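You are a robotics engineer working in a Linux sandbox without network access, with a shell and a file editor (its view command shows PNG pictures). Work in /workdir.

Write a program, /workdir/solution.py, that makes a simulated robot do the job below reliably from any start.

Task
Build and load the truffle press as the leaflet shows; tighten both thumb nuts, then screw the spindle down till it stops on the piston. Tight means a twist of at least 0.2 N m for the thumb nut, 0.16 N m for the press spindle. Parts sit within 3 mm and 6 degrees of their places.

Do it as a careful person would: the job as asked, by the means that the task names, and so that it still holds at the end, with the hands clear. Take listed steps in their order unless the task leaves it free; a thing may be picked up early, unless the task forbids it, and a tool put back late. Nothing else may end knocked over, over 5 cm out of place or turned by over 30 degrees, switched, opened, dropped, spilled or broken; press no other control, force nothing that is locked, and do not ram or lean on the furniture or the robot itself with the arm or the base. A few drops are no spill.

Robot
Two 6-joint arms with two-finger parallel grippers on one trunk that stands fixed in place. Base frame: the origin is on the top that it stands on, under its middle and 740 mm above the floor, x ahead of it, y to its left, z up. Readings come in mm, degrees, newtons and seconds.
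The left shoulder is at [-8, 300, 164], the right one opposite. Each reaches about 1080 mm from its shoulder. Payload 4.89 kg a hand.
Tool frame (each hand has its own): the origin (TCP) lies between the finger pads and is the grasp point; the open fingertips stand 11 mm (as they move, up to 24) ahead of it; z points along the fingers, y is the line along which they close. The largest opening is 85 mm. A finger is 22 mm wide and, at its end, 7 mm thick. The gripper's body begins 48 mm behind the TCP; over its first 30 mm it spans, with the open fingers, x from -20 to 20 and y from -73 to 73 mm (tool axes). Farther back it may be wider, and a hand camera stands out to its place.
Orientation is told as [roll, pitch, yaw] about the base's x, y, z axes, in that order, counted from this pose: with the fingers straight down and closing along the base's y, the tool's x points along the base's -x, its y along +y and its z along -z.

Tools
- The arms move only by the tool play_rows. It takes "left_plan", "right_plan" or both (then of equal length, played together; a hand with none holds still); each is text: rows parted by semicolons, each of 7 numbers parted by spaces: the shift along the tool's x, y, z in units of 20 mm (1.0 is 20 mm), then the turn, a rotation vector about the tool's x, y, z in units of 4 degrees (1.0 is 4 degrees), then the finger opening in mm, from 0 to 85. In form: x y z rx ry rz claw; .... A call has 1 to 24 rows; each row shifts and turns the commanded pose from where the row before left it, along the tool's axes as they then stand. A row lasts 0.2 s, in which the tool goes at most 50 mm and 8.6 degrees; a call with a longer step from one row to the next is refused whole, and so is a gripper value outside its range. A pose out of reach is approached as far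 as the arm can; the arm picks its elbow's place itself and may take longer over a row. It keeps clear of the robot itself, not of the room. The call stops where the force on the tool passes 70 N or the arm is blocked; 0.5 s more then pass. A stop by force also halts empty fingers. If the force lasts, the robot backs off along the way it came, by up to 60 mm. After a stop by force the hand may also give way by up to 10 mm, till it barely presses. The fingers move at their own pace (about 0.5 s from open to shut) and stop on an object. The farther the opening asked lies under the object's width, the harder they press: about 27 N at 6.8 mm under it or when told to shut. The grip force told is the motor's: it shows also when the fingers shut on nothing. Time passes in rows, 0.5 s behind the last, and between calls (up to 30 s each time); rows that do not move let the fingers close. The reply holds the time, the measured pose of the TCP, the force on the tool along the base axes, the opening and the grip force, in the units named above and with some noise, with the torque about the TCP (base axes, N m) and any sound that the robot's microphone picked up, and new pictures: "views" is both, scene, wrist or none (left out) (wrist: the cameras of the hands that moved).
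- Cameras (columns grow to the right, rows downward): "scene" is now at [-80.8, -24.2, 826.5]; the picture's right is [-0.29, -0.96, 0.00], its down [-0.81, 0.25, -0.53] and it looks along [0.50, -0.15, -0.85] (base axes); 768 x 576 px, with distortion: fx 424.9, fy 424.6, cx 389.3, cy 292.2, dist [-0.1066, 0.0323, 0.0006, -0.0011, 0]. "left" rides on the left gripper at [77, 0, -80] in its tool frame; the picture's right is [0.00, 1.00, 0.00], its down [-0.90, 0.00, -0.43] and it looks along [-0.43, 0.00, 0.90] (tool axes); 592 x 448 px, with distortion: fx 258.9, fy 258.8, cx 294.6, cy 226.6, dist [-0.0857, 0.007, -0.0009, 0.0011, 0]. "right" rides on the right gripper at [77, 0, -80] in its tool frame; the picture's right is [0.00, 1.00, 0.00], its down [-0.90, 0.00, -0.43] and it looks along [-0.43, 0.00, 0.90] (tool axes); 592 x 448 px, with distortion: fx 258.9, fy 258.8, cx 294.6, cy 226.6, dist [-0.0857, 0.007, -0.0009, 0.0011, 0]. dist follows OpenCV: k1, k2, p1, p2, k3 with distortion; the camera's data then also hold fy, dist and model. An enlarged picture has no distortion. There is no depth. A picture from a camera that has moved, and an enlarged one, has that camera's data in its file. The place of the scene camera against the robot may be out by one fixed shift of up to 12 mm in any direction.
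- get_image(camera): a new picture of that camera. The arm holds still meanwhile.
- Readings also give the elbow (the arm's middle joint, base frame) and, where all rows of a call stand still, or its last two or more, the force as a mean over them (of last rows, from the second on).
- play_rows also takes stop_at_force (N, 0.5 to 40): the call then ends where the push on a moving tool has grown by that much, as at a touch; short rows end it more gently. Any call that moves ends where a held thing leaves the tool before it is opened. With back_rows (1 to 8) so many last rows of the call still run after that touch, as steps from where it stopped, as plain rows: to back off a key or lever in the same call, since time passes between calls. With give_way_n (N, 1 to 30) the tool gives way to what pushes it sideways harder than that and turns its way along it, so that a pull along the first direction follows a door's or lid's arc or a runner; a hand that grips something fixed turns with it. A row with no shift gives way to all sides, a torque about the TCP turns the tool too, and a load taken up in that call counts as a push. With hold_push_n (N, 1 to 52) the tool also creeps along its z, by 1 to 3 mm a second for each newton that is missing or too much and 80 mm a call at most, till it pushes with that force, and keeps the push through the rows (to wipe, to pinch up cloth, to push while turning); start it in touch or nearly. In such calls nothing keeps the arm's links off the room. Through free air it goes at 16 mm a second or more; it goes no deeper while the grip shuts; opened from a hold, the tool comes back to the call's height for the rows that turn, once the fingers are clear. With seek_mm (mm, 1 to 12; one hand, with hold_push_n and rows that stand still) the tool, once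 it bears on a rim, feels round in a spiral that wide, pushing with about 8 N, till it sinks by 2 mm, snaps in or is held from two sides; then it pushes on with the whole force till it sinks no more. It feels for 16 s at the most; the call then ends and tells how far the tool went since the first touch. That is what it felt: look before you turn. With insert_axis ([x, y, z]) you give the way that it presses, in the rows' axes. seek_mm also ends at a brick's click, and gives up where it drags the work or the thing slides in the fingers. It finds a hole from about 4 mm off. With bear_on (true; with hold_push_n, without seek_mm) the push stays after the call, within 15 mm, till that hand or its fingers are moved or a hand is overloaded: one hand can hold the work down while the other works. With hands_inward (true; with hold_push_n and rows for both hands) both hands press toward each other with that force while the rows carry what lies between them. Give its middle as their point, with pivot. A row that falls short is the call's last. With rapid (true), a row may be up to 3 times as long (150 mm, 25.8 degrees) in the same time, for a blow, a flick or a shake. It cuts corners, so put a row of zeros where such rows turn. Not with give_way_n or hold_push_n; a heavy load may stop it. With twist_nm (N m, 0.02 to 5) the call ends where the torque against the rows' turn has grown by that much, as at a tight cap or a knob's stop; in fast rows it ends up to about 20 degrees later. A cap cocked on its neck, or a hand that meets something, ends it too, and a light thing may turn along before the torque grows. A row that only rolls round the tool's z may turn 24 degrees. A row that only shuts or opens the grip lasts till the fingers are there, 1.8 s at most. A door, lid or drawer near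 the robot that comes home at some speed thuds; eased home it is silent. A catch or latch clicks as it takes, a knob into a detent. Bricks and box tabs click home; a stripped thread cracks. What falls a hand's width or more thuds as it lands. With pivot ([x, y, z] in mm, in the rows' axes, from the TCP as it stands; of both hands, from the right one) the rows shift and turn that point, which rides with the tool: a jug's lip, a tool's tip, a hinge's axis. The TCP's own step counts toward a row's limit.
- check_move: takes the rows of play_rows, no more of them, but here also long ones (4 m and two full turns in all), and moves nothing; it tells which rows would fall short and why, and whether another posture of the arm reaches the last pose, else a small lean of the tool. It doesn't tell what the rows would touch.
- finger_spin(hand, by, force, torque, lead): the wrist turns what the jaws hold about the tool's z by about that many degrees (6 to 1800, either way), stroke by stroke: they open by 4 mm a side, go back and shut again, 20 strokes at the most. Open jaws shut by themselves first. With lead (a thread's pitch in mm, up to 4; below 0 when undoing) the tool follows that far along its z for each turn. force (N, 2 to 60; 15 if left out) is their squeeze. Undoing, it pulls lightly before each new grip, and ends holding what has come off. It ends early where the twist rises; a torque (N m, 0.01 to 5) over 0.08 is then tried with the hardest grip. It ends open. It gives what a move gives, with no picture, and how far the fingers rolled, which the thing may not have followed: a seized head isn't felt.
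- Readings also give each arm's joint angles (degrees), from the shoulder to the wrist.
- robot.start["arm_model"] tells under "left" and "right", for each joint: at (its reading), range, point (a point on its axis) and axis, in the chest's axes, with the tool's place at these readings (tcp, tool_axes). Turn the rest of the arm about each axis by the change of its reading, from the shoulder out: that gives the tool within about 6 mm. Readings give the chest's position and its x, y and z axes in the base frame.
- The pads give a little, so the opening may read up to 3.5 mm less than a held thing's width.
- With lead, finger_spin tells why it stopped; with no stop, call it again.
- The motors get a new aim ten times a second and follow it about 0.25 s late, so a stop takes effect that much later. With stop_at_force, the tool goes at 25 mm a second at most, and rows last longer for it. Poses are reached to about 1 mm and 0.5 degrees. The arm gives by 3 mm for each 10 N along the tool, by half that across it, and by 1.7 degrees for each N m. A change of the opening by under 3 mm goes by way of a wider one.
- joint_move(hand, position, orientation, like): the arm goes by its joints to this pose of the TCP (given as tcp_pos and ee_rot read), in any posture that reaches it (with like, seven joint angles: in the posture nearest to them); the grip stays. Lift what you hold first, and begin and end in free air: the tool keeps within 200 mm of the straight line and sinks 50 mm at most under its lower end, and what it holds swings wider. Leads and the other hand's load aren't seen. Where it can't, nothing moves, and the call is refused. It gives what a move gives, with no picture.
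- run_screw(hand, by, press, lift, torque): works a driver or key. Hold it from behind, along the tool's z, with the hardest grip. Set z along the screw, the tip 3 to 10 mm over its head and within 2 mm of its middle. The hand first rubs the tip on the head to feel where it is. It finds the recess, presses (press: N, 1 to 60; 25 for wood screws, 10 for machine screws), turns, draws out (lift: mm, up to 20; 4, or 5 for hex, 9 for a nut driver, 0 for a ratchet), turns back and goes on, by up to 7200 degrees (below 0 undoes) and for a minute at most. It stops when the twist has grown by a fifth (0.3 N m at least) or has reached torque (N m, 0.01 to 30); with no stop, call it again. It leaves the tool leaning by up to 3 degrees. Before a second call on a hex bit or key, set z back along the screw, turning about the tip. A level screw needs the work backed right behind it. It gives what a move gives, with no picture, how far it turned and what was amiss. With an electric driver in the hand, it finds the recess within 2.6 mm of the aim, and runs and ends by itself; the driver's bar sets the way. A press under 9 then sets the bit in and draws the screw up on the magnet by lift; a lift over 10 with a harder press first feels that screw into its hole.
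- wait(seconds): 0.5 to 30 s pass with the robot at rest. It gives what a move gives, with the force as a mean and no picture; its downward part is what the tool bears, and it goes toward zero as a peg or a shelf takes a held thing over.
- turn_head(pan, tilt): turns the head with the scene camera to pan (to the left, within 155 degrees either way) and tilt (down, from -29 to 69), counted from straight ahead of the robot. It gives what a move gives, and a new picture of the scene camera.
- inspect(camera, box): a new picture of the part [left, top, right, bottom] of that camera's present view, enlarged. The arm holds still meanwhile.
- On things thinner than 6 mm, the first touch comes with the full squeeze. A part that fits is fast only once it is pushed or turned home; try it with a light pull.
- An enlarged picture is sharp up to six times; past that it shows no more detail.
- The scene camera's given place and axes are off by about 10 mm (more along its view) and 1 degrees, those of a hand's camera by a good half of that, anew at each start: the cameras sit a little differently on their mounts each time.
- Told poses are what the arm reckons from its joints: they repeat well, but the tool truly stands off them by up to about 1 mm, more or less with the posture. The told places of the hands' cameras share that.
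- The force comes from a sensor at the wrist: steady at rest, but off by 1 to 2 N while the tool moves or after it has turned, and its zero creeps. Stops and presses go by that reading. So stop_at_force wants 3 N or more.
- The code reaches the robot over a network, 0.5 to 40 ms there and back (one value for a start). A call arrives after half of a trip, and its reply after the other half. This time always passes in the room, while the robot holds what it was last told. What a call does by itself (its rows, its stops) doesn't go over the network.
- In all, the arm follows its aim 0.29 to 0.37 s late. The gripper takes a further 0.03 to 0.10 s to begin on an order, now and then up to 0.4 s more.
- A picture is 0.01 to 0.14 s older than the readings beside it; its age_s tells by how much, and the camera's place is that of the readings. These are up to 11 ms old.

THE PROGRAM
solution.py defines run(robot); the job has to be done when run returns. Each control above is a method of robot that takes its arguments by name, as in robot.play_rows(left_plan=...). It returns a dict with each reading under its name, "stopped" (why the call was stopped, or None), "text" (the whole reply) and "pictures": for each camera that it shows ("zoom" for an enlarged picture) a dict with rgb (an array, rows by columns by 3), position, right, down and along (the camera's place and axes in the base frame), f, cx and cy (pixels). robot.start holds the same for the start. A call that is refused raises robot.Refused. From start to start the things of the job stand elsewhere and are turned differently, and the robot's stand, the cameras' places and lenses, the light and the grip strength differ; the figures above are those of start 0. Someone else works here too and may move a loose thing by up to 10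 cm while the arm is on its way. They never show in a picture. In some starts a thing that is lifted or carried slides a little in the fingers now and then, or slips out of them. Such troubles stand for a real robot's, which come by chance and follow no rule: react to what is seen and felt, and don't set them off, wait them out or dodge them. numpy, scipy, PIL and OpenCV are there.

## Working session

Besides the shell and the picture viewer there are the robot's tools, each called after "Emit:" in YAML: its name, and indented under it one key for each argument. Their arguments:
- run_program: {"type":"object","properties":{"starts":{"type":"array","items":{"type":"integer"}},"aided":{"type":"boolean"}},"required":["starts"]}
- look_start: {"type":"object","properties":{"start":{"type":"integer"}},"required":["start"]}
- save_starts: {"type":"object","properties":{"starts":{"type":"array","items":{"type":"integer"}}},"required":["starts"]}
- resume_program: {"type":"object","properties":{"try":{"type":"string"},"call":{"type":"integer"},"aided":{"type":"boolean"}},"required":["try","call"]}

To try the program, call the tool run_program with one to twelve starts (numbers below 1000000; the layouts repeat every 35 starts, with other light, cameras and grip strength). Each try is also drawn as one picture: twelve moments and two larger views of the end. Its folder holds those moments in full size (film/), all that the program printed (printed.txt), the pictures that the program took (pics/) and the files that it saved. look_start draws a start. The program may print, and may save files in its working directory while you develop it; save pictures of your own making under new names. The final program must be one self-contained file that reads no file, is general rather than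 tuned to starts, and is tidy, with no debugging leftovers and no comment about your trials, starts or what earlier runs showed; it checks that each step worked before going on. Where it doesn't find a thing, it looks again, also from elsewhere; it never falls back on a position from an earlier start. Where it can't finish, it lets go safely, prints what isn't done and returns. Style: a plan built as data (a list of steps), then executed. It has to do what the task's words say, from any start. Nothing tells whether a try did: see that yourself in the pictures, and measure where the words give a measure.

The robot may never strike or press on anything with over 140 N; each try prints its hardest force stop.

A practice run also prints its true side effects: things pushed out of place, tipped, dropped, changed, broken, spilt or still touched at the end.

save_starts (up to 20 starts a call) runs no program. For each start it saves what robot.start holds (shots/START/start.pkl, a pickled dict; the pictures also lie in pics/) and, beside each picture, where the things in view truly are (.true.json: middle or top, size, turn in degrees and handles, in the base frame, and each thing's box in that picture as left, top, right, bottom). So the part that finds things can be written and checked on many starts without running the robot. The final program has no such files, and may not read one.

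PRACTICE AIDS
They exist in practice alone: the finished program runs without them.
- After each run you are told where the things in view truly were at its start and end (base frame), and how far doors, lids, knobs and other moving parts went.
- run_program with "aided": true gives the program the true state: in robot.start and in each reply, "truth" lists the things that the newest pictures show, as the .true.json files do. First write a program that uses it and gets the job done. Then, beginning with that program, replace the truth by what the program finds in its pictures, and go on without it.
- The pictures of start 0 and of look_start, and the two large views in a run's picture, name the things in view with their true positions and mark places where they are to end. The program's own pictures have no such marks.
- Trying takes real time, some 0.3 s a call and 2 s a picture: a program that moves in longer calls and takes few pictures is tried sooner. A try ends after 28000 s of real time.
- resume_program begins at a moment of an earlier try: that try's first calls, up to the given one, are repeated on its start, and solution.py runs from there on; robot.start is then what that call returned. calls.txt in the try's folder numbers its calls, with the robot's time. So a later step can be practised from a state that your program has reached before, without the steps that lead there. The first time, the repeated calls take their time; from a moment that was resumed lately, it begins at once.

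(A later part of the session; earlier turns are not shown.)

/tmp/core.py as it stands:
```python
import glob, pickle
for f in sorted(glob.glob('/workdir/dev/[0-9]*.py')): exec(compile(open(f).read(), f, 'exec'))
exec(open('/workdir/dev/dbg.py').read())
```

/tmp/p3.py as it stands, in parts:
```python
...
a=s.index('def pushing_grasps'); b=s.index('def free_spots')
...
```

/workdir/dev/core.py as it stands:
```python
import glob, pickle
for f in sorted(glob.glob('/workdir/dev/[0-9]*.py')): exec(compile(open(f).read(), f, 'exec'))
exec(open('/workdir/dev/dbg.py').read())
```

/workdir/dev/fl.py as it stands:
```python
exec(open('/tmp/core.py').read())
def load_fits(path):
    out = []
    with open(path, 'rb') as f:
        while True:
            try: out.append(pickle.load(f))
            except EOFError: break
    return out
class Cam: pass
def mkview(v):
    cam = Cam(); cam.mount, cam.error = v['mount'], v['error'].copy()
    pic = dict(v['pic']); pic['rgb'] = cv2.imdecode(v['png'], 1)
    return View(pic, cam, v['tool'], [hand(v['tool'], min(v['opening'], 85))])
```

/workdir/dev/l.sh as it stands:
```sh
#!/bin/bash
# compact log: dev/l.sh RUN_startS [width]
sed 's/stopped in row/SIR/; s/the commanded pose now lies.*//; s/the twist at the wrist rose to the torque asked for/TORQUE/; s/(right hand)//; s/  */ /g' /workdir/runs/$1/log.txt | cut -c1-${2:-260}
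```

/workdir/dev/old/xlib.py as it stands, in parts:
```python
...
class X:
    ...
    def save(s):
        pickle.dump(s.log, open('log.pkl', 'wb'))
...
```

```bash
cd /workdir; cat dev/dbg.py | head -80; ls runs/041_start60 | head -20; ls runs/041_start60/film; for s in 60 45; do echo == $s; grep -nE "tower|stopped|SIR" runs/041_start$s/log.txt | grep -v "twist" | cut -c1-200 | tail -22; done
```

```text
# ---- development only
import pickle, time, os, traceback, base64, zlib
np.set_printoptions(precision=2, suppress=True, linewidth=170)
LOG = []
def note(*words):
    LOG.append(' '.join(str(w) for w in words))
    with open('log.txt', 'a') as f: f.write(LOG[-1] + '\n')
class Logged:
    def __init__(s, robot, n=0):
        s._r = robot; s.start = robot.start; s.Refused = robot.Refused; s.n = n; s.truth = []; s.time = 0
    def __getattr__(s, name):
        def call(**kw):
            r = getattr(s._r, name)(**kw); s.n += 1; s.truth = r.get('truth') or s.truth
            if 'right_tcp_pos' in r:
                s.time = r['time']; s.last = r
                h = 'left' if 'left_plan' in kw else 'right'
                extra = [l for l in r['text'].split('\n') if not l.startswith(('left_', 'right_', 'time', 'chest', 'head', 'right joints', 'left joints'))]
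                extra = ' | '.join(extra).replace('the force on the tool changed by as much as was asked', 'TOUCH')
                opts = {k: (np.round(v, 2).tolist() if isinstance(v, list) else v) for k, v in kw.items() if not k.endswith('_plan') and k != 'hand'}
                n = kw.get(h + '_plan', '').count(';') + 1
                note(f"  [{s.n}] {r['time']} {name[:6]}{n} {opts or ''} {r[h+'_tcp_pos']} {r[h+'_ee_rot']} F{r[h+'_contact_force']} M{r[h+'_moment']} o{r[h+'_opening']} g{r[h+'_grip_force']}".replace(', ', ' '), extra)
            elif name == 'check_move' and 'short' in r['text']: note(f'  [{s.n}] check', r['text'][:150])
            return r
        return call
def draw(view, things, name=None):
    im = view.rgb.copy()
    for t in things:
        P, _ = outline(view, t)
        for u in view.project(apply(t.pose, P)):
            cv2.circle(im, tuple(int(round(c * 16)) for c in u), 12, (255, 0, 255), -1, cv2.LINE_AA, 4)
    if name: cv2.imwrite(name, im[..., ::-1])
    return im
def six(T):
    return np.r_[T[:3, 3], Rotation.from_matrix(T[:3, :3]).as_euler('xyz', degrees=True)]
TRUE = {'frame': 'press frame', 'cup': 'catch cup', 'holder': 'die holder', 'die': 'brass die', 'barrel': 'press barrel', 'roll': 'chilled paste roll', 'piston': 'press piston',
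        'crossbar': 'press crossbar', 'nut': 'thumb nut', 'spindle': 'press spindle', 'stand': 'spindle holder'}
def true_pose(t, kind):
    T = shift(*t['centre']) @ turn(z=t['yaw'])
    if kind == 'spindle': T = T @ turn(x=t['tilt'])
    return T @ shift(*-SHAPES[kind].middle)
calls.txt
film
film.png
fits.pkl
log.txt
pics
printed.txt
solution.py
state003.pkl
state034.pkl
state048.pkl
state1000.pkl
state101.pkl
state1100.pkl
state115.pkl
state183.pkl
state199.pkl
state267.pkl
state282.pkl
state334.pkl
00_0s.png
01_78s.png
02_118s.png
03_202s.png
04_302s.png
05_482s.png
06_698s.png
07_1074s.png
08_1278s.png
09_1607s.png
10_1881s.png
11_2260s.png
== 60
55:  [98] 187.6 play_r11 {'stop_at_force': 4} [519.7 -490.1 25.0] [0.0 -0.1 -20.1] F[0.2 0.1 -1.8] M[-0.03 0.04 -0.01] o29.2 g34.7 stopped in row 9 (right hand): TOUCH; the commanded pose now lies on 
98:  [165] 317.4 play_r11 {'stop_at_force': 4} [169.0 -130.6 59.5] [0.2 -60.0 -90.0] F[0.4 -0.1 0.2] M[0.03 0.03 -0.04] o50.0 g34.9 stopped in row 8 (right hand): TOUCH; the commanded pose now lies on
110:  [180] 341.9 play_r11 {'stop_at_force': 4} [169.9 -140.0 78.6] [-0.1 0.1 0.1] F[-0.2 0.3 -2.2] M[-0.04 -0.03 -0.01] o50.0 g34.5 stopped in row 9 (right hand): TOUCH; the commanded pose now lies o
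154:  [248] 481.5 play_r11 {'stop_at_force': 4} [390.4 -279.2 23.9] [0.0 -10.1 -39.8] F[0.1 -0.6 1.3] M[0.0 0.01 0.0] o61.5 g34.9 stopped in row 9 (right hand): TOUCH; the commanded pose now lies on t
167:  [264] 508.3 play_r11 {'stop_at_force': 4} [390.1 -279.7 22.6] [0.1 -0.1 140.1] F[-0.1 -0.4 0.8] M[0.1 -0.04 0.0] o61.5 g34.5 stopped in row 9 (right hand): TOUCH; the commanded pose now lies on 
335:  [614] 1235.5 play_r11 {'stop_at_force': 4} [229.9 -670.7 23.5] [-0.2 9.9 -90.2] F[-0.2 0.2 1.2] M[-0.05 -0.05 0.0] o55.6 g34.2 stopped in row 8 (right hand): TOUCH; the commanded pose now lies o
348:  [630] 1264.1 play_r11 {'stop_at_force': 4} [230.1 -671.1 31.2] [-0.1 -0.3 79.9] F[-0.1 0.1 0.1] M[-0.06 0.02 0.01] o56.1 g35.0 stopped in row 9 (right hand): TOUCH; the commanded pose now lies o
396:  [711] 1433.0 play_r11 {'stop_at_force': 4} [520.3 -490.5 25.6] [-0.1 0.1 39.9] F[-0.3 -0.1 -2.3] M[0.01 -0.04 0.02] o30.0 g34.5 stopped in row 9 (right hand): TOUCH; the commanded pose now lies 
448:  [795] 1612.9 play_r11 {'stop_at_force': 4} [206.1 65.7 29.0] [0.0 -29.9 50.0] F[-0.5 -0.4 0.1] M[0.08 -0.09 -0.01] o26.9 g35.0 stopped in row 9 (right hand): TOUCH; the commanded pose now lies o
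459:  [809] 1634.0 play_r13 {'stop_at_force': 8} [529.8 -49.8 54.7] [0.1 0.7 0.1] F[-1.1 -0.3 0.5] M[0.03 0.04 -0.03] o27.9 g34.4 stopped in row 12 (right hand): TOUCH; the commanded pose now lies on 
464:  [814] 1647.3 play_r11 {'stop_at_force': 4} [220.5 50.1 26.8] [0.0 0.6 159.9] F[-0.3 0.0 0.5] M[0.03 -0.05 -0.01] o27.9 g35.2 stopped in row 8 (right hand): TOUCH; the commanded pose now lies on 
498:  [880] 1780.7 play_r11 {'stop_at_force': 4} [510.4 -28.9 26.5] [0.3 0.1 -0.1] F[-0.4 0.5 -0.3] M[-0.04 -0.05 0.0] o27.9 g34.4 stopped in row 9 (right hand): TOUCH; the commanded pose now lies on 
543:  [946] 1908.9 play_r11 {'stop_at_force': 4} [492.2 -83.7 61.4] [0.0 -60.0 -109.9] F[0.0 -0.2 0.6] M[0.03 0.0 0.0] o49.1 g34.2 stopped in row 8 (right hand): TOUCH; the commanded pose now lies on 
561:  [967] 1958.4 play_r11 {'stop_at_force': 4} [168.1 -146.7 34.3] [0.2 -20.0 -110.1] F[0.1 -0.4 -1.7] M[0.05 0.02 -0.01] o49.6 g34.6 stopped in row 8 (right hand): TOUCH; the commanded pose now lie
573:  [983] 2005.8 play_r11 {'stop_at_force': 4} [169.8 -140.3 32.8] [-0.1 0.6 50.1] F[0.0 -0.1 -1.8] M[0.01 0.0 0.01] o48.7 g34.8 stopped in row 10 (right hand): TOUCH; the commanded pose now lies on
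584:  [998] 2043.3 play_r11 {'stop_at_force': 4} [170.0 -139.4 30.9] [0.2 -0.5 50.1] F[-0.1 0.3 -2.1] M[-0.04 -0.02 -0.01] o48.7 g35.0 stopped in row 10 (right hand): TOUCH; the commanded pose now lie
619:  [1065] 2178.7 play_r11 {'stop_at_force': 4} [169.6 -139.7 30.5] [0.0 -0.2 170.0] F[0.1 -0.2 -2.6] M[0.03 0.02 0.0] o48.7 g35.1 stopped in row 10 (right hand): TOUCH; the commanded pose now lies 
632:  [1082] 2227.0 play_r11 {'stop_at_force': 4} [170.8 -133.0 61.4] [0.3 -60.2 -90.2] F[0.4 0.0 0.9] M[-0.06 0.07 -0.02] o48.7 g34.3 stopped in row 8 (right hand): TOUCH; the commanded pose now lies
644:  [1097] 2251.0 play_r11 {'stop_at_force': 4} [170.1 -140.2 77.9] [0.0 0.0 0.0] F[0.4 0.0 -1.7] M[-0.02 0.05 -0.01] o49.1 g34.8 stopped in row 9 (right hand): TOUCH; the commanded pose now lies on
== 45
55:  [100] 187.8 play_r11 {'stop_at_force': 4} [340.3 -620.1 25.0] [0.1 0.0 -90.1] F[0.2 -0.3 -2.2] M[0.06 0.03 0.0] o30.0 g40.5 stopped in row 9 (right hand): TOUCH; the commanded pose now lies on th
96:  [165] 292.9 play_r11 {'stop_at_force': 4} [200.1 -151.0 78.6] [0.1 -0.1 0.3] F[0.1 0.4 -2.2] M[-0.04 0.03 -0.02] o49.6 g40.3 stopped in row 9 (right hand): TOUCH; the commanded pose now lies on t
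147:  [247] 469.6 play_r11 {'stop_at_force': 4} [350.4 -329.6 25.8] [0.1 0.0 90.2] F[-0.4 -0.1 -1.4] M[0.01 -0.05 -0.02] o61.6 g40.6 stopped in row 7 (right hand): TOUCH; the commanded pose now lies o
189:  [313] 575.8 play_r11 {'stop_at_force': 4} [250.7 -660.5 37.1] [0.0 -0.1 -79.8] F[-0.3 -0.2 0.8] M[-0.01 -0.03 -0.01] o21.6 g40.8 stopped in row 9 (right hand): TOUCH; the commanded pose now lies
230:  [378] 676.4 play_r11 {'stop_at_force': 4} [350.6 -500.4 30.5] [0.1 0.1 19.9] F[0.4 -0.4 0.5] M[-0.03 -0.03 0.02] o56.0 g40.3 stopped in row 9 (right hand): TOUCH; the commanded pose now lies on 
273:  [445] 790.5 play_r11 {'stop_at_force': 4} [350.4 -630.3 25.2] [-0.1 0.2 -140.2] F[0.3 -0.1 -2.4] M[0.01 0.05 0.01] o29.6 g40.8 stopped in row 9 (right hand): TOUCH; the commanded pose now lies o
319:  [514] 907.2 play_r11 {'stop_at_force': 4} [410.4 -235.6 28.5] [0.3 30.1 -89.9] F[-0.2 -0.5 0.9] M[-0.02 -0.07 -0.03] o27.2 g41.1 stopped in row 9 (right hand): TOUCH; the commanded pose now lies
332:  [530] 934.6 play_r11 {'stop_at_force': 4} [419.3 -240.5 26.7] [0.2 0.2 100.1] F[0.8 0.6 -0.2] M[-0.04 0.05 0.02] o28.0 g41.1 stopped in row 9 (right hand): TOUCH; the commanded pose now lies on 
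502:  [885] 1656.8 play_r11 {'stop_at_force': 4} [172.1 -139.0 28.3] [-0.1 9.7 30.2] F[0.4 0.5 0.4] M[-0.04 0.02 0.0] o38.0 g40.5 stopped in row 9 (right hand): TOUCH; the commanded pose now lies on t
534:  [950] 1798.5 play_r11 {'stop_at_force': 4} [169.7 -140.2 29.5] [0.1 -0.3 29.9] F[0.3 0.5 0.4] M[-0.02 0.02 -0.02] o37.6 g40.8 stopped in row 9 (right hand): TOUCH; the commanded pose now lies on
566:  [1015] 1935.5 play_r11 {'stop_at_force': 4} [170.5 -139.7 30.2] [-0.2 -0.6 30.1] F[0.2 -0.1 0.7] M[0.05 0.01 -0.02] o37.6 g40.5 stopped in row 9 (right hand): TOUCH; the commanded pose now lies 
598:  [1080] 2081.1 play_r11 {'stop_at_force': 4} [171.0 -140.0 29.5] [0.0 -0.4 30.0] F[0.1 0.4 -0.1] M[-0.02 -0.01 -0.03] o37.6 g40.6 stopped in row 9 (right hand): TOUCH; the commanded pose now lies
652:  [1197] 2331.8 play_r11 {'stop_at_force': 4} [170.7 -139.2 29.5] [-0.1 -0.6 30.1] F[0.1 0.8 1.0] M[-0.07 0.02 -0.01] o37.6 g40.9 stopped in row 9 (right hand): TOUCH; the commanded pose now lies 
684:  [1262] 2480.2 play_r11 {'stop_at_force': 4} [170.4 -139.5 30.2] [0.1 -0.4 30.2] F[0.2 0.0 0.8] M[0.02 0.0 0.0] o38.0 g40.7 stopped in row 9 (right hand): TOUCH; the commanded pose now lies on th
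716:  [1327] 2621.5 play_r11 {'stop_at_force': 4} [170.4 -139.8 29.7] [0.2 -0.4 30.1] F[0.4 0.3 0.6] M[0.0 0.02 -0.01] o37.6 g40.9 stopped in row 9 (right hand): TOUCH; the commanded pose now lies on 
748:  [1392] 2760.5 play_r11 {'stop_at_force': 4} [170.4 -139.2 29.6] [0.0 -0.4 30.1] F[0.3 0.0 0.6] M[0.03 0.0 -0.01] o37.6 g40.7 stopped in row 9 (right hand): TOUCH; the commanded pose now lies on 
803:  [1510] 3006.0 play_r11 {'stop_at_force': 4} [500.9 -90.4 35.5] [-0.1 70.0 89.8] F[0.3 0.1 0.6] M[-0.05 -0.01 -0.01] o37.6 g41.0 stopped in row 9 (right hand): TOUCH; the commanded pose now lies 
834:  [1575] 3141.6 play_r11 {'stop_at_force': 4} [500.7 -70.0 70.7] [0.0 0.0 39.9] F[0.2 -0.1 0.7] M[0.0 0.01 0.01] o37.6 g41.0 stopped in row 8 (right hand): TOUCH; the commanded pose now lies on th
```

View /workdir/runs/041_start60/film.png

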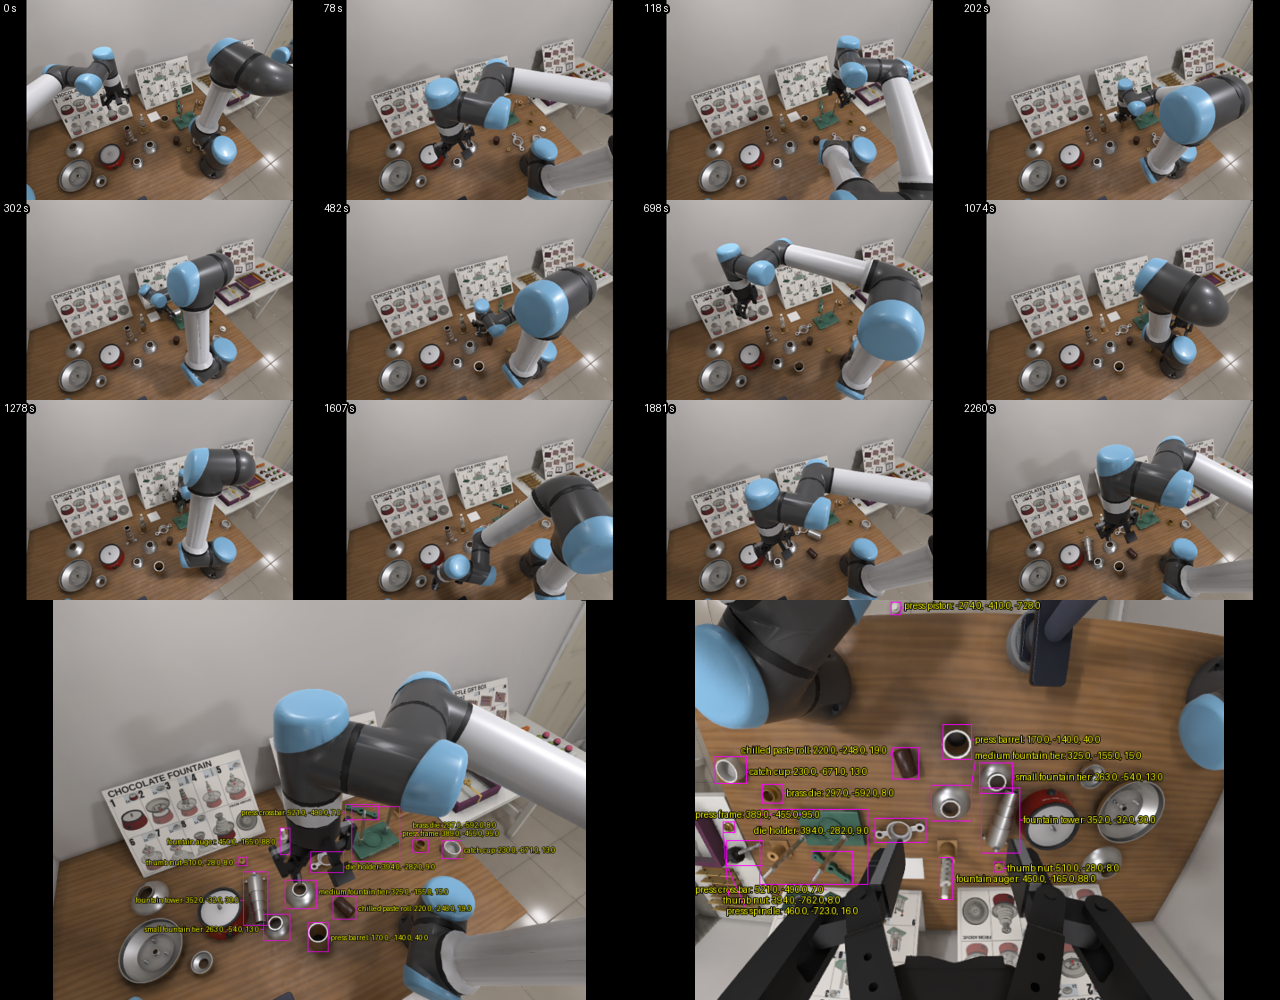

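```bash
cd /workdir; dev/l.sh 041_start60 210 | sed -n '405,470p'; ls runs/041_start60/pics | sed -n '1,400p' | awk -F_ '$1>770 && $1<900' | grep png | tr '\n' ' '
```

```text
 FIT[719] nut s0.48 d[ 1.99 -0.65 0. 0. 0. 0. ] at [ 355.44 -661.79 16. 180. 0. 0. ] err [2.44 0.21 0. ] true tilt 0 yaw -148.0
 [721] 1442.5 play_r4 [354.5 -660.9 48.4] [0.1 0.0 0.0] F[-0.1 0.1 0.4] M[-0.02 -0.05 0.04] o49.6 g0.1 
 [722] 1444.6 play_r7 {'stop_at_force': 6} [354.0 -661.8 26.9] [0.1 -0.1 0.0] F[0.2 0.0 -0.3] M[0.01 0.03 -0.01] o49.6 g0.1 
 [723] 1446.5 play_r2 [354.0 -661.8 26.8] [0.1 0.0 0.0] F[0.5 0.1 -0.2] M[-0.01 0.06 -0.02] o27.9 g34.5 
 [725] 1449.7 play_r9 [369.3 -630.1 233.6] [0.1 -0.1 15.1] F[0.1 0.0 -0.4] M[0.0 0.01 -0.03] o35.7 g0.1 heard: thud
 [726] 1451.3 play_r5 [369.3 -630.3 233.7] [0.1 -0.1 15.1] F[-0.2 0.0 -1.1] M[0.01 -0.03 -0.02] o35.7 g0.0 
 [727] 1452.8 play_r2 [369.3 -630.3 233.7] [0.1 -0.1 15.1] F[-0.1 -0.1 -0.5] M[0.03 -0.02 -0.01] o85.3 g0.0 
 DROPPED nut 7 [ 354. -661.63 233.99]
 TRUTH thumb nut [197.0, -349.0, 8.0] 84.0 0
 TRUTH thumb nut [394.0, -762.0, 8.0] 149.0 180
== [728] t=1452.8 Trouble: test drop of nut
 [730] 1455.6 play_r10 [369.4 -629.9 308.3] [0.1 -0.1 15.1] F[0.0 0.4 -0.7] M[-0.04 0.0 -0.04] o85.3 g0.0 
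 [732] 1459.8 play_r17 [46.7 -713.0 329.6] [0.0 0.0 -59.8] F[1.2 0.5 -0.2] M[-0.05 0.13 0.01] o85.3 g0.0 
 [735] 1463.2 play_r13 [200.8 -620.3 329.4] [0.2 -0.2 -18.2] F[0.4 0.2 -0.4] M[-0.03 0.04 0.01] o85.3 g0.1 
 [738] 1466.9 play_r14 [420.0 -640.9 329.7] [-0.1 0.2 29.9] F[-0.6 0.3 -1.2] M[-0.03 -0.08 -0.03] o85.3 g0.1 
 [741] 1471.8 play_r20 [449.7 -554.6 329.7] [0.0 -0.1 126.8] F[-1.2 -0.3 -1.4] M[0.05 -0.12 -0.07] o85.3 g0.1 
 [744] 1474.9 play_r12 [291.5 -400.0 329.8] [0.0 0.0 90.0] F[-0.5 -0.3 -1.0] M[0.06 -0.03 -0.06] o85.3 g0.1 
 [747] 1479.0 play_r16 [448.2 -332.6 330.4] [0.1 -0.1 158.1] F[-1.4 -0.3 -1.0] M[0.05 -0.13 -0.07] o85.3 g0.0 
 [750] 1484.8 play_r24 [285.1 -278.7 330.5] [-0.1 0.0 2.3] F[0.3 0.2 -0.3] M[-0.01 0.04 -0.01] o85.3 g0.0 
 [751] 1485.6 play_r1 [285.1 -278.7 330.5] [-0.1 -0.1 2.3] F[0.5 0.4 -0.6] M[-0.05 0.06 -0.02] o85.3 g0.0 
 [754] 1489.9 play_r17 [276.9 -198.6 330.4] [0.0 -0.2 -89.7] F[1.3 0.4 0.2] M[-0.04 0.13 0.02] o85.3 g0.0 
 [757] 1492.9 play_r11 [416.1 -18.8 330.0] [0.0 0.1 -130.9] F[1.4 0.7 -0.2] M[-0.1 0.13 0.04] o85.3 g0.2 
 [760] 1497.4 play_r18 [398.2 -60.9 330.1] [0.1 0.1 -29.3] F[0.6 0.6 -0.2] M[-0.08 0.08 0.0] o85.3 g0.1 
 [763] 1500.4 play_r11 [185.2 -62.3 330.1] [0.2 -0.2 10.0] F[0.5 0.4 -0.5] M[-0.03 0.08 -0.03] o85.3 g0.1 
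 SURVEY[764] 11 views 24s cam [ 1.44 -1.8 -14.27 -0.29 0.32 -0.1 ] frame [ 389 -455 95]; stand [ 460 -625 20]; holder [ 391 -280 9]; cup [ 230 -671 13]; barrel [ 170 -140 40]; die [ 297 -592 8]; crossbar [ 521 
 [766] 1527.2 play_r12 [418.3 127.4 330.3] [-0.1 0.1 -45.0] F[0.6 0.4 -0.6] M[-0.06 0.06 0.01] o85.3 g0.0 
 [769] 1533.0 play_r24 [306.6 122.0 330.3] [0.0 -0.1 142.3] F[-0.7 0.3 -1.5] M[-0.03 -0.03 -0.08] o85.3 g0.1 
 [770] 1536.3 play_r13 [271.1 116.0 330.1] [0.0 -0.1 -155.2] F[-1.0 -0.1 -2.0] M[0.04 -0.07 -0.06] o85.3 g0.0 
 [773] 1540.5 play_r17 [604.4 -135.6 330.0] [-0.1 0.1 114.8] F[-0.9 0.2 -1.5] M[-0.02 -0.06 -0.06] o85.3 g0.1 
 [776] 1544.1 play_r14 [630.8 -485.7 329.5] [0.1 0.0 99.9] F[-0.7 0.1 -1.1] M[0.01 -0.03 -0.05] o85.3 g0.0 
 [779] 1548.7 play_r19 [297.5 -790.7 330.4] [-0.1 -0.1 74.8] F[-0.7 0.1 -1.0] M[0.01 -0.04 -0.05] o85.3 g0.1 
 SURVEY[780] 16 views 51s cam [ 1.44 -1.8 -14.27 -0.29 0.32 -0.1 ] frame [ 390 -455 95]; stand [ 461 -625 20]; holder [ 391 -280 9]; cup [ 230 -671 13]; barrel [ 170 -140 40]; die [ 297 -592 8]; crossbar [ 521 
 [782] 1584.2 play_r24 [312.6 -415.2 330.5] [-22.3 -4.8 -108.4] F[1.6 0.8 -0.5] M[-0.08 0.17 0.07] o49.1 g0.1 
 [783] 1588.7 play_r19 [238.1 -342.6 93.7] [0.1 -29.9 -170.0] F[0.0 1.7 0.0] M[-0.22 -0.08 0.16] o49.1 g0.0 
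 FIT[785] nut s0.87 d[-0.92 -0.4 0. 0. 0. 0. ] at [ 196.83 -350.29 0. 0. 0. 0. ] err [-0.17 -1.29 0. ] true tilt 0 yaw 84.0
 FIT[785] nut s0.34 d[-1.52 1. 0. 0. 0. 0. ] at [ 196.22 -350.89 16. 180. 0. 0. ] err [-0.78 -1.89 0. ] true tilt 0 yaw 84.0
 [787] 1590.5 play_r4 [212.3 -347.7 49.3] [0.0 -30.1 -170.0] F[0.7 1.7 0.3] M[-0.21 -0.01 0.14] o49.1 g0.1 
 [788] 1592.6 play_r7 {'stop_at_force': 6} [201.0 -349.7 29.7] [0.0 -30.1 -170.0] F[-0.5 0.0 -0.1] M[-0.01 -0.06 0.02] o49.1 g0.1 
 [789] 1594.1 play_r2 [200.9 -349.7 29.5] [0.0 -30.1 -170.0] F[-0.2 0.1 -0.6] M[-0.02 0.02 0.02] o26.9 g34.6 
 [790] 1596.8 play_r10 [238.4 -343.1 93.9] [0.0 -30.1 -170.0] F[-0.4 0.0 -1.3] M[-0.03 0.0 0.0] o26.9 g34.8 
 [792] 1603.6 play_r24 [290.2 -68.8 163.3] [6.9 -13.0 -11.7] F[-0.4 -1.0 -1.4] M[0.16 -0.03 0.02] o26.9 g34.7 
 [793] 1607.1 play_r14 [205.8 64.8 103.8] [0.0 -29.9 50.0] F[-1.7 -1.0 -1.3] M[0.17 -0.12 -0.05] o26.9 g34.9 
 [794] 1610.6 play_r14 {'stop_at_force': 8} [206.4 65.1 43.5] [0.0 -29.9 50.0] F[0.0 0.0 0.0] M[-0.02 0.02 0.0] o26.9 g34.9 
 [795] 1612.9 play_r11 {'stop_at_force': 4} [206.1 65.7 29.0] [0.0 -29.9 50.0] F[-0.5 -0.4 0.1] M[0.08 -0.09 -0.01] o26.9 g35.0 SIR 9 : TOUCH; 
 [796] 1614.2 play_r2 [205.6 64.9 28.9] [0.0 -29.9 50.0] F[-0.4 -0.4 -0.5] M[0.07 -0.06 -0.01] o37.2 g0.1 
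 [797] 1616.2 play_r7 [205.3 64.7 74.7] [0.0 -29.9 50.0] F[-0.3 -0.1 -0.5] M[0.04 -0.06 -0.04] o37.2 g0.1 
 [799] 1617.5 play_r1 [205.5 64.7 101.8] [0.0 -29.9 50.0] F[0.1 -0.5 -1.0] M[0.1 -0.02 0.0] o37.2 g0.1 
 [800] 1620.6 play_r12 [209.7 69.4 102.0] [0.1 0.0 9.9] F[0.9 -0.3 -0.7] M[0.03 0.1 -0.03] o50.4 g0.1 
 FIT[802] nut s0.94 d[-0.67 -1.67 0. 0. 0. 0. ] at [208.41 69.15 0. 0. 0. -40. ] err [0.41 1.15 0. ] true tilt 0 yaw -55.0
 FIT[802] nut s0.53 d[ 0.29 0.63 0. 0. 0. -0. ] at [209.82 69.33 16. 180. 0. -40. ] err [1.82 1.33 0. ] true tilt 0 yaw -55.0
 [804] 1622.3 play_r4 [208.8 69.1 48.7] [0.1 0.0 9.9] F[1.1 -0.4 -0.8] M[0.04 0.14 -0.03] o50.4 g0.1 
 [805] 1624.4 play_r7 {'stop_at_force': 6} [208.8 68.9 26.9] [0.1 0.0 9.9] F[0.0 0.1 -0.1] M[0.0 0.01 0.0] o50.4 g0.0 
 [806] 1625.7 play_r2 [208.8 68.9 26.8] [0.1 0.0 9.9] F[0.0 0.0 0.2] M[0.02 -0.02 0.0] o27.9 g34.4 
 [808] 1631.1 play_r22 [530.1 -50.4 101.9] [0.1 0.1 0.1] F[0.1 -0.2 0.1] M[0.03 0.0 0.02] o27.9 g34.6 
 [809] 1634.0 play_r13 {'stop_at_force': 8} [529.8 -49.8 54.7] [0.1 0.7 0.1] F[-1.1 -0.3 0.5] M[0.03 0.04 -0.03] o27.9 g34.4 SIR 12 : TOUCH; 
== [809] t=1634.0 Trouble: something is under the nut
 [811] 1640.0 play_r24 [219.4 49.7 138.6] [0.0 0.7 159.9] F[-1.5 -0.7 -1.5] M[0.11 -0.15 -0.07] o27.9 g34.4 
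 [812] 1641.9 play_r6 [219.5 49.9 98.1] [0.0 0.6 159.9] F[-1.2 -0.4 -1.3] M[0.06 -0.11 -0.06] o27.9 g34.8 
 [813] 1645.2 play_r13 {'stop_at_force': 8} [220.7 49.6 39.6] [0.0 0.6 159.9] F[-0.2 -0.5 -0.7] M[0.07 -0.03 0.01] o27.9 g34.8 
 [814] 1647.3 play_r11 {'stop_at_force': 4} [220.5 50.1 26.8] [0.0 0.6 159.9] F[-0.3 0.0 0.5] M[0.03 -0.05 -0.01] o27.9 g35.2 SIR 8 : TOUCH; 
 [815] 1648.6 play_r2 [220.5 50.1 26.8] [0.0 0.6 159.9] F[-0.4 0.2 0.5] M[-0.02 -0.06 0.0] o38.0 g0.1 
 [816] 1650.7 play_r7 [220.4 49.7 71.5] [0.0 0.6 159.9] F[0.1 0.4 -0.4] M[-0.06 0.01 -0.02] o38.0 g0.1 
 [818] 1653.1 play_r8 [220.3 49.6 330.2] [-0.1 0.7 159.9] F[-0.1 0.0 0.0] M[-0.01 -0.02 -0.03] o38.0 g0.1 
 [819] 1658.6 play_r24 [185.5 -62.9 329.7] [0.0 -0.1 10.1] F[1.2 0.7 0.9] M[-0.09 0.12 0.04] o84.8 g0.0 
 [822] 1662.0 play_r13 [397.8 -61.3 329.6] [0.3 0.0 -28.7] F[1.3 1.0 0.7] M[-0.14 0.11 0.06] o84.8 g0.0 
 [825] 1666.9 play_r20 [416.3 -18.5 329.8] [0.0 -0.1 -131.1] F[2.4 0.9 1.0] M[-0.13 0.21 0.1] o84.8 g0.0 
```

```bash
cd /workdir; cat /tmp/sv.py /tmp/show.py /tmp/t56.py; python3 -c "
from PIL import Image
ims=[Image.open('runs/041_start60/film/'+n).crop((100,200,560,545)).resize((690,518)) for n in ('08_1278s.png','09_1607s.png')]
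m=Image.new('RGB',(1380,518)); [m.paste(i,(690*k,0)) for k,i in enumerate(ims)]; m.save('/tmp/a.png')"
```

```text
exec(open('/tmp/core.py').read())
cv2.setNumThreads(1)
def load_survey(path):
    d = pickle.load(open(path, 'rb')); st = d[-1]
    cam = Camera.__new__(Camera); cam.mount, cam.error, cam.calibrated = st['mount'], st['error'].copy(), st['calibrated']
    return cam, [View(p, cam, T, [hand(T, 85), *shoulder(T)]) for p, T in d[:-1]], st
def bench_of(st):
    B = Bench()
    for k, T, seated in st['things']: t = Thing(SHAPES[k], T, k); t.seated = seated; B.things.append(t)
    B.heights = np.frombuffer(zlib.decompress(st['heights']), np.float32).reshape(CELLS).copy()
    return B
exec(open('/tmp/fl.py').read())
def show(run, n, flip=False, size=500, dots=True, k=-1):
    f = [f for f in load_fits(f'runs/{run}/fits.pkl') if f['n']==n][k]
    v = mkview(f['view']); t = Thing(SHAPES[f['kind']], f['found'], f['kind'])
    others = [Thing(SHAPES[k], T, k) for k, T in f['others'] if k]
    px = v.project(t.skin); lo, hi = px.min(0), px.max(0); c=(lo+hi)/2; h=(hi-lo).max()/2*1.2; k=size/2/h
    M = np.array([[k,0,size/2-c[0]*k],[0,k,size/2-c[1]*k]])
    im = cv2.warpAffine(v.rgb, M, (size,size), flags=cv2.INTER_CUBIC)
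    for u in v.project(apply(t.pose, outline(v,t,others)[0])) if dots else ():
        cv2.circle(im, tuple(int(round(x*16)) for x in M@np.r_[u,1]), 20, (255,0,255), -1, cv2.LINE_AA, 4)
    cv2.putText(im, f"{run} {n} {f['kind']} s{f['support']:.2f} {[q['tilt'] for q in f['truth']]}", (4,14), 0, 0.45, (255,255,0), 1)
    return im
def sheet(ims, cols=3):
    ims = ims + [ims[0]*0]*(-len(ims)%cols)
    cv2.imwrite('/tmp/a.png', np.vstack([np.hstack(ims[i:i+cols]) for i in range(0,len(ims),cols)])[..., ::-1])
exec(open('/tmp/sv.py').read())
import sys
st = pickle.load(open(sys.argv[1], 'rb')); B = bench_of(st)
im = np.dstack([np.uint8(255 - np.clip(B.heights * 1.6, 0, 200))] * 3)
k = 2; im = cv2.resize(im, None, fx=k, fy=k, interpolation=cv2.INTER_NEAREST)
def px(p): return np.int32((np.atleast_2d(p)[:, :2] - CORNER)[:, ::-1] / CELL * k)
for t in B.things + ROBOT_FEET:
    for piece in t.shape.pieces: cv2.polylines(im, [cv2.convexHull(px(apply(t.pose, piece)))], True, (0, 0, 200), 1)
for r in (200, 285): cv2.circle(im, tuple(px(FOOT)[0].tolist()), int(r / CELL * k), (200, 0, 0), 1)
im = np.ascontiguousarray(im[::-1, ::-1])
for t in B.things:
    u = px(t.middle)[0]; cv2.putText(im, f'{t.kind} {t.middle[0]:.0f},{t.middle[1]:.0f}', (im.shape[1] - u[0] - 40, im.shape[0] - u[1]), 0, 0.45, (0, 120, 0), 1)
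cv2.imwrite('/tmp/a.png', im)
```

View /tmp/a.png

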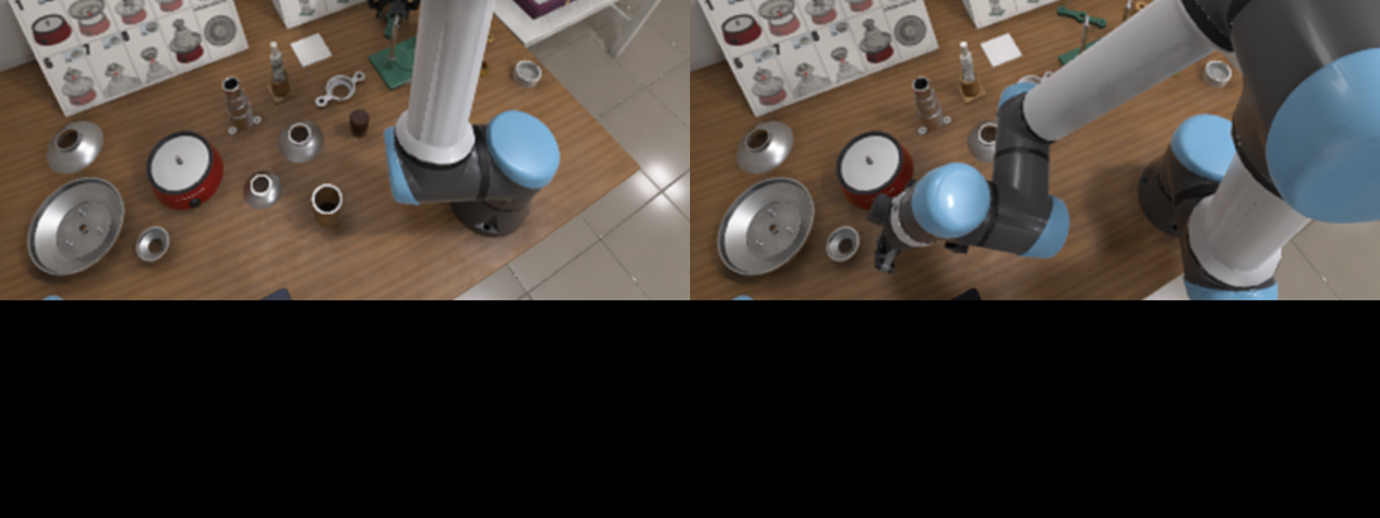

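```bash
cd /workdir; cat dev/core.py | head -20; ls /tmp/core.py; python3 dev/core.py 2>&1 | tail -1; python3 /tmp/t56.py runs/041_start60/state809.pkl; ls runs/041_start60/*.pkl | tr '\n' ' '; sed -n 1,196p dev/10_shapes.py
```

```text
import glob, pickle
for f in sorted(glob.glob('/workdir/dev/[0-9]*.py')): exec(compile(open(f).read(), f, 'exec'))
exec(open('/workdir/dev/dbg.py').read())
/tmp/core.py
runs/041_start60/fits.pkl runs/041_start60/state003.pkl runs/041_start60/state034.pkl runs/041_start60/state048.pkl runs/041_start60/state1000.pkl runs/041_start60/state101.pkl runs/041_start60/state1100.pkl runs/041_start60/state115.pkl runs/041_start60/state183.pkl runs/041_start60/state199.pkl runs/041_start60/state267.pkl runs/041_start60/state282.pkl runs/041_start60/state334.pkl runs/041_start60/state384.pkl runs/041_start60/state434.pkl runs/041_start60/state484.pkl runs/041_start60/state534.pkl runs/041_start60/state549.pkl runs/041_start60/state633.pkl runs/041_start60/state647.pkl runs/041_start60/state714.pkl runs/041_start60/state728.pkl runs/041_start60/state809.pkl runs/041_start60/state883.pkl runs/041_start60/state897.pkl runs/041_start60/survey034.pkl runs/041_start60/survey084.pkl runs/041_start60/survey1053.pkl runs/041_start60/survey151.pkl runs/041_start60/survey235.pkl runs/041_start60/survey318.pkl runs/041_start60/survey334.pkl runs/041_start60/survey384.pkl runs/041_start60/survey434.pkl runs/041_start60/survey484.pkl runs/041_start60/survey534.pkl runs/041_start60/survey585.pkl runs/041_start60/survey601.pkl runs/041_start60/survey683.pkl runs/041_start60/survey699.pkl runs/041_start60/survey764.pkl runs/041_start60/survey780.pkl runs/041_start60/survey867.pkl runs/041_start60/survey933.pkl # ----------------------------------------------------------------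 shapes

def tube(z0, z1, outer, inner=0.0, x=0.0):
    return [x, 0.0, 0.0, 0.0, outer, inner if inner else -1e3, z0, z1]


def block(z0, z1, half_x, half_y, x=0.0, y=0.0):
    return [x, y, half_x, half_y, 0.0, -1e3, z0, z1]


def ring(z, radius, x=0.0, fillet=0.0):
    """Edge elements (point, tangent, fillet radius) along a level circle."""
    out = around(max(16, int(radius * 3)))
    return rounded(radius * out + [x, 0, z], np.cross(UP, out), fillet)


def line(a, b, fillet=0.0):
    """Edge elements along a line; with a fillet, the outline of a rod round that line."""
    a, b = np.array(a, float), np.array(b, float)
    points = np.linspace(a, b, max(3, int(length(b - a) / 2.5)))
    return rounded(points, np.tile(unit(b - a), (len(points), 1)), fillet)


def rounded(points, tangents, fillet):
    sides = (fillet, -fillet) if fillet else (0.0,)
    return np.vstack([np.c_[points, tangents, np.full(len(points), side)] for side in sides])


def rectangle(z, half_x, half_y, fillet=0.0):
    return np.vstack([line((-half_x + 3, s * half_y, z), (half_x - 3, s * half_y, z), fillet) for s in (-1, 1)]
                     + [line((s * half_x, -half_y + 3, z), (s * half_x, half_y - 3, z), fillet) for s in (-1, 1)])


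def contours(x, y, half_x, half_y, outer, inner, z0, z1):
    """All edges of one solid."""
    if not outer:
        return np.vstack([rectangle(z, half_x, half_y) for z in (z0, z1)]) + [x, y, 0, 0, 0, 0, 0]
    rims = [ring(z, radius, x) for z in (z0, z1) for radius in (outer, inner) if radius > 0]
    return np.vstack(rims + [line((x, y, z0), (x, y, z1), outer)] * int(z1 - z0 > 8))


class Shape:
    """Upright solids for collisions and hiding, and the edges that show best from above and from below."""

    def __init__(self, solids, edges=(), colour=None, underside=()):
        self.solids, self.colour = np.array(solids, float), colour
        self.contours = np.vstack([contours(*solid) for solid in self.solids])
        self.edges, self.underside = (np.vstack(some) if len(some) else self.contours for some in (edges, underside))
        self.height = self.solids[:, 7].max()
        self.pieces = [self.surface(*solid) for solid in self.solids]
        self.skin = np.vstack(self.pieces)
        self.middle = (self.skin.min(0) + self.skin.max(0)) / 2
        self.radius = length(self.skin - self.middle).max()
        self.belly = shift(z=self.solids[self.solids[:, 4].argmax(), 6:].mean())
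        self.bore = self.solids[self.solids[:, 7].argmax(), 5]

    @staticmethod
    def surface(x, y, half_x, half_y, outer, inner, z0, z1, spacing=7.0):
        def spread(a, b):
            return np.linspace(a, b, int(np.ceil((b - a) / spacing)) + 1)
        if outer:
            rim = outer * around(max(8, int(6.3 * outer / spacing)))[:, :2]
            lid = np.vstack([r * around(8)[:, :2] for r in spread(max(inner, 0), outer)[:-1]])
        else:
            lid = np.array(list(itertools.product(spread(-half_x, half_x), spread(-half_y, half_y))))
            rim = lid[(np.abs(lid) > np.array([half_x, half_y]) - 1e-6).any(1)]
        layers = [(rim, z) for z in spread(z0, z1)] + [(lid, z0), (lid, z1)]
        return np.vstack([np.c_[flat + [x, y], np.full(len(flat), z)] for flat, z in layers])

    def distance(self, points):
        """Signed distance of points, given in the shape's own frame."""
        x, y, half_x, half_y, outer, inner, z0, z1 = self.solids.T
        dx, dy = np.abs(points[..., :1] - x) - half_x, np.abs(points[..., 1:2] - y) - half_y
        out = np.hypot(np.maximum(dx, 0), np.maximum(dy, 0))
        side = np.maximum(out + np.minimum(np.maximum(dx, dy), 0) - outer, inner - out)
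        end = np.maximum(z0 - points[..., 2:], points[..., 2:] - z1)
        return (np.hypot(np.maximum(side, 0), np.maximum(end, 0)) + np.minimum(np.maximum(side, end), 0)).min(-1)


class Thing:
    """A shape at a pose.  It is `seated` once it is part of the press."""

    def __init__(self, shape, pose, kind=None):
        self.shape, self.pose, self.kind, self.seated = shape, pose, kind, False

    @property
    def middle(self):
        return apply(self.pose, self.shape.middle)

    @property
    def skin(self):
        return apply(self.pose, self.shape.skin)

    def at(self, pose):
        return Thing(self.shape, pose, self.kind)

    def distance(self, points):
        return self.shape.distance(apply(inverse(self.pose), points))


def standing(thing):
    return lean(thing.pose) < 20


def on_its_side(thing):
    return 20 <= lean(thing.pose) < 160


def on_edge(thing):
    return thing.kind in LONG and on_its_side(thing)


def turned_over(thing):
    return thing.at(thing.pose @ shift(z=thing.shape.height) @ turn(x=180))


POSTS = (-52.0, 52.0)

# Colours as log(red / green), log(blue / green) and log(green), each less that of the table's wood.
COLOURS = {"wood": (0, 0, 0), "green": (-0.55, 0.16, 0), "steel": (-0.21, 0.28, 0.4), "white": (-0.21, 0.26, 0.7),
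           "brass": (-0.04, -0.26, 0), "brown": (0.02, 0.19, -0.55), "black": (-0.2, 0.25, -0.9),
           "beech": (0.01, -0.07, 0.1)}

SHAPES = {
    "frame": Shape(
        [block(0, 16, 80, 50), tube(16, 20, 35, 29.5)]
        + [tube(z0, z1, r, x=x) for x in POSTS for z0, z1, r in ((16, 56, 9), (56, 166, 6), (166, 190, 3))],
        [ring(20, 35), ring(20, 31), ring(16.4, 29), rectangle(13.5, 77.5, 47.5, 2.5)]
        + [ring(z, r, x) for x in POSTS for z, r in ((55.5, 8.7), (165.2, 5.8), (190, 2.2))], "green"),
    "cup": Shape(
        [tube(0, 26, 28, 25), tube(0, 4, 28)], [ring(26, 28), ring(26, 24.9), ring(4, 24.9)], "steel",
        [ring(0, 27), ring(1, 28)]),
    "holder": Shape(
        [tube(0, 18, 31, 26), tube(0, 4, 31, 19)] + [tube(0, 14, 12, 6.5, x) for x in POSTS]
        + [block(0, 14, 7, 6, x) for x in (-36, 36)],
        [ring(18, 31), ring(18, 27.3), ring(4, 18.9)] + [ring(14, r, x) for x in POSTS for r in (12, 6.5)], "steel"),
    "die": Shape(
        [tube(0, 4, 25, 11), tube(0, 16, 16.5, 13.4)], [ring(16, 13.4), ring(16, 16.5), ring(4, 25)], "brass",
        [ring(0, 11), ring(0, 24), ring(1, 25)]),
    "barrel": Shape(
        [tube(0, 80, 25, 21)], [ring(80, 25), ring(80, 22.4), ring(78.5, 21)], "steel",
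        [ring(1.2, 25), ring(0, 23.8), ring(0, 21)]),
    "roll": Shape(
        [tube(0, 58, 17.1), tube(4, 53.6, 19.3)],
        [ring(58, 17.1), ring(53.6, 19.5), ring(4, 19.4), line((0, 0, 4), (0, 0, 53), 19.5)], "brown"),
    "piston": Shape(
        [tube(0, 12, 20.4), tube(0, 24, 11)], [ring(24, 11), ring(12, 20.4), ring(2.8, 20.4)], "white",
        [ring(0, 17.8), ring(2.8, 20.4), ring(12, 20.4)]),
    "crossbar": Shape(
        [tube(0, 14, 15, 6.5)] + [tube(0, 14, 12, 3.4, x) for x in POSTS] + [block(0, 14, 16, 8, x) for x in (-28, 28)],
        [ring(14, 15), ring(14, 7.9), ring(12.5, 6.5)] + [ring(14, r, x) for x in POSTS for r in (12, 3.4)]
        + [line((s * 16, y, 13.5), (s * 40, y, 13.5)) for s in (-1, 1) for y in (-7.8, 7.8)], "green",
        [ring(0, 15), ring(0, 6.5)] + [ring(z, r, x) for x in POSTS for z, r in ((0, 12), (0, 4.4), (1, 3.4))]
        + [line((s * 16, y, 0.5), (s * 40, y, 0.5)) for s in (-1, 1) for y in (-7.8, 7.8)]),
    "nut": Shape(
        [tube(5, 16, 13.8, 3.2), tube(0, 5, 9, 3.2)], [ring(16, 3.2), ring(16, 11.7), ring(13.7, 13.6)], "brass",
        [ring(0, 7.1), ring(0, 4.2), ring(0.9, 3.3), ring(4, 11.7), ring(6.3, 13.6)]),
    "spindle": Shape(
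        [tube(0, 72, 6), tube(72, 78, 9.8), tube(78, 95, 23.6)],
        [ring(95, 21), ring(93, 23.2), ring(80.5, 23.2), ring(78, 21), ring(72, 9.8),
         line((0, 0, 81), (0, 0, 93), 23.4), line((0, 0, 72), (0, 0, 78), 9.8), line((0, 0, 5), (0, 0, 70), 5.4)], "black"),
    "stand": Shape([block(0, 4, 26, 26), tube(0, 40, 16, 6.5)], [ring(40, 16), ring(40, 6.5)], "beech"),
}
SHAPES["spindle"].contours = SHAPES["spindle"].underside = SHAPES["spindle"].edges
SHAPES["nut"].contours = np.vstack([SHAPES["nut"].edges, SHAPES["nut"].underside, line((0, 0, 6.3), (0, 0, 13.7), 13.6)])
LONG = ("frame", "holder", "crossbar")

FOOT = np.array([60.0, -420.0, 0.0])
ROBOT_FEET = [Thing(Shape([tube(-20, 160, radius)]), shift(*place)) for place, radius in ((FOOT, 75), ((0, 0, 0), 50))]


def tip_ahead(opening):
    """How far the fingertips stand ahead of the TCP."""
    return np.interp(opening, (0, 20, 40, 60, 72, 85), (23.7, 23.6, 22.0, 18.7, 15.6, 11.0))


def hand(tool, opening):
    return Thing(gripper(round(opening)), tool)


@lru_cache(maxsize=None)
def gripper(opening):
    """The hand with its camera, in the tool frame, for an opening in whole mm."""
    tip, half = tip_ahead(opening), opening / 2
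    knuckle = np.interp(opening, (0, 40, 85), (59, 65, 73))
    solids = [block(-98, -47, 20, 42), tube(-200, -98, 38), block(-120, -78, 12, 14, x=-41),
              block(-115, -79, 17, 14, x=80), block(-122, -97, 16, 8, x=52)]
    for side in (-1, 1):
        for z0, z1, half_x, y0, y1 in ((tip - 37, tip, 11, half, half + 7),
                                       (tip - 40, tip - 6, 11, half, half + 14),
                                       (tip - 62, tip - 39, 19, max(half - 10, 0), min(half + 36, knuckle)),
                                       (-100, tip - 60, 19, 20, knuckle)):
            solids.append(block(z0, z1, half_x, (y1 - y0) / 2, y=side * (y0 + y1) / 2))
    return Shape(solids)
```

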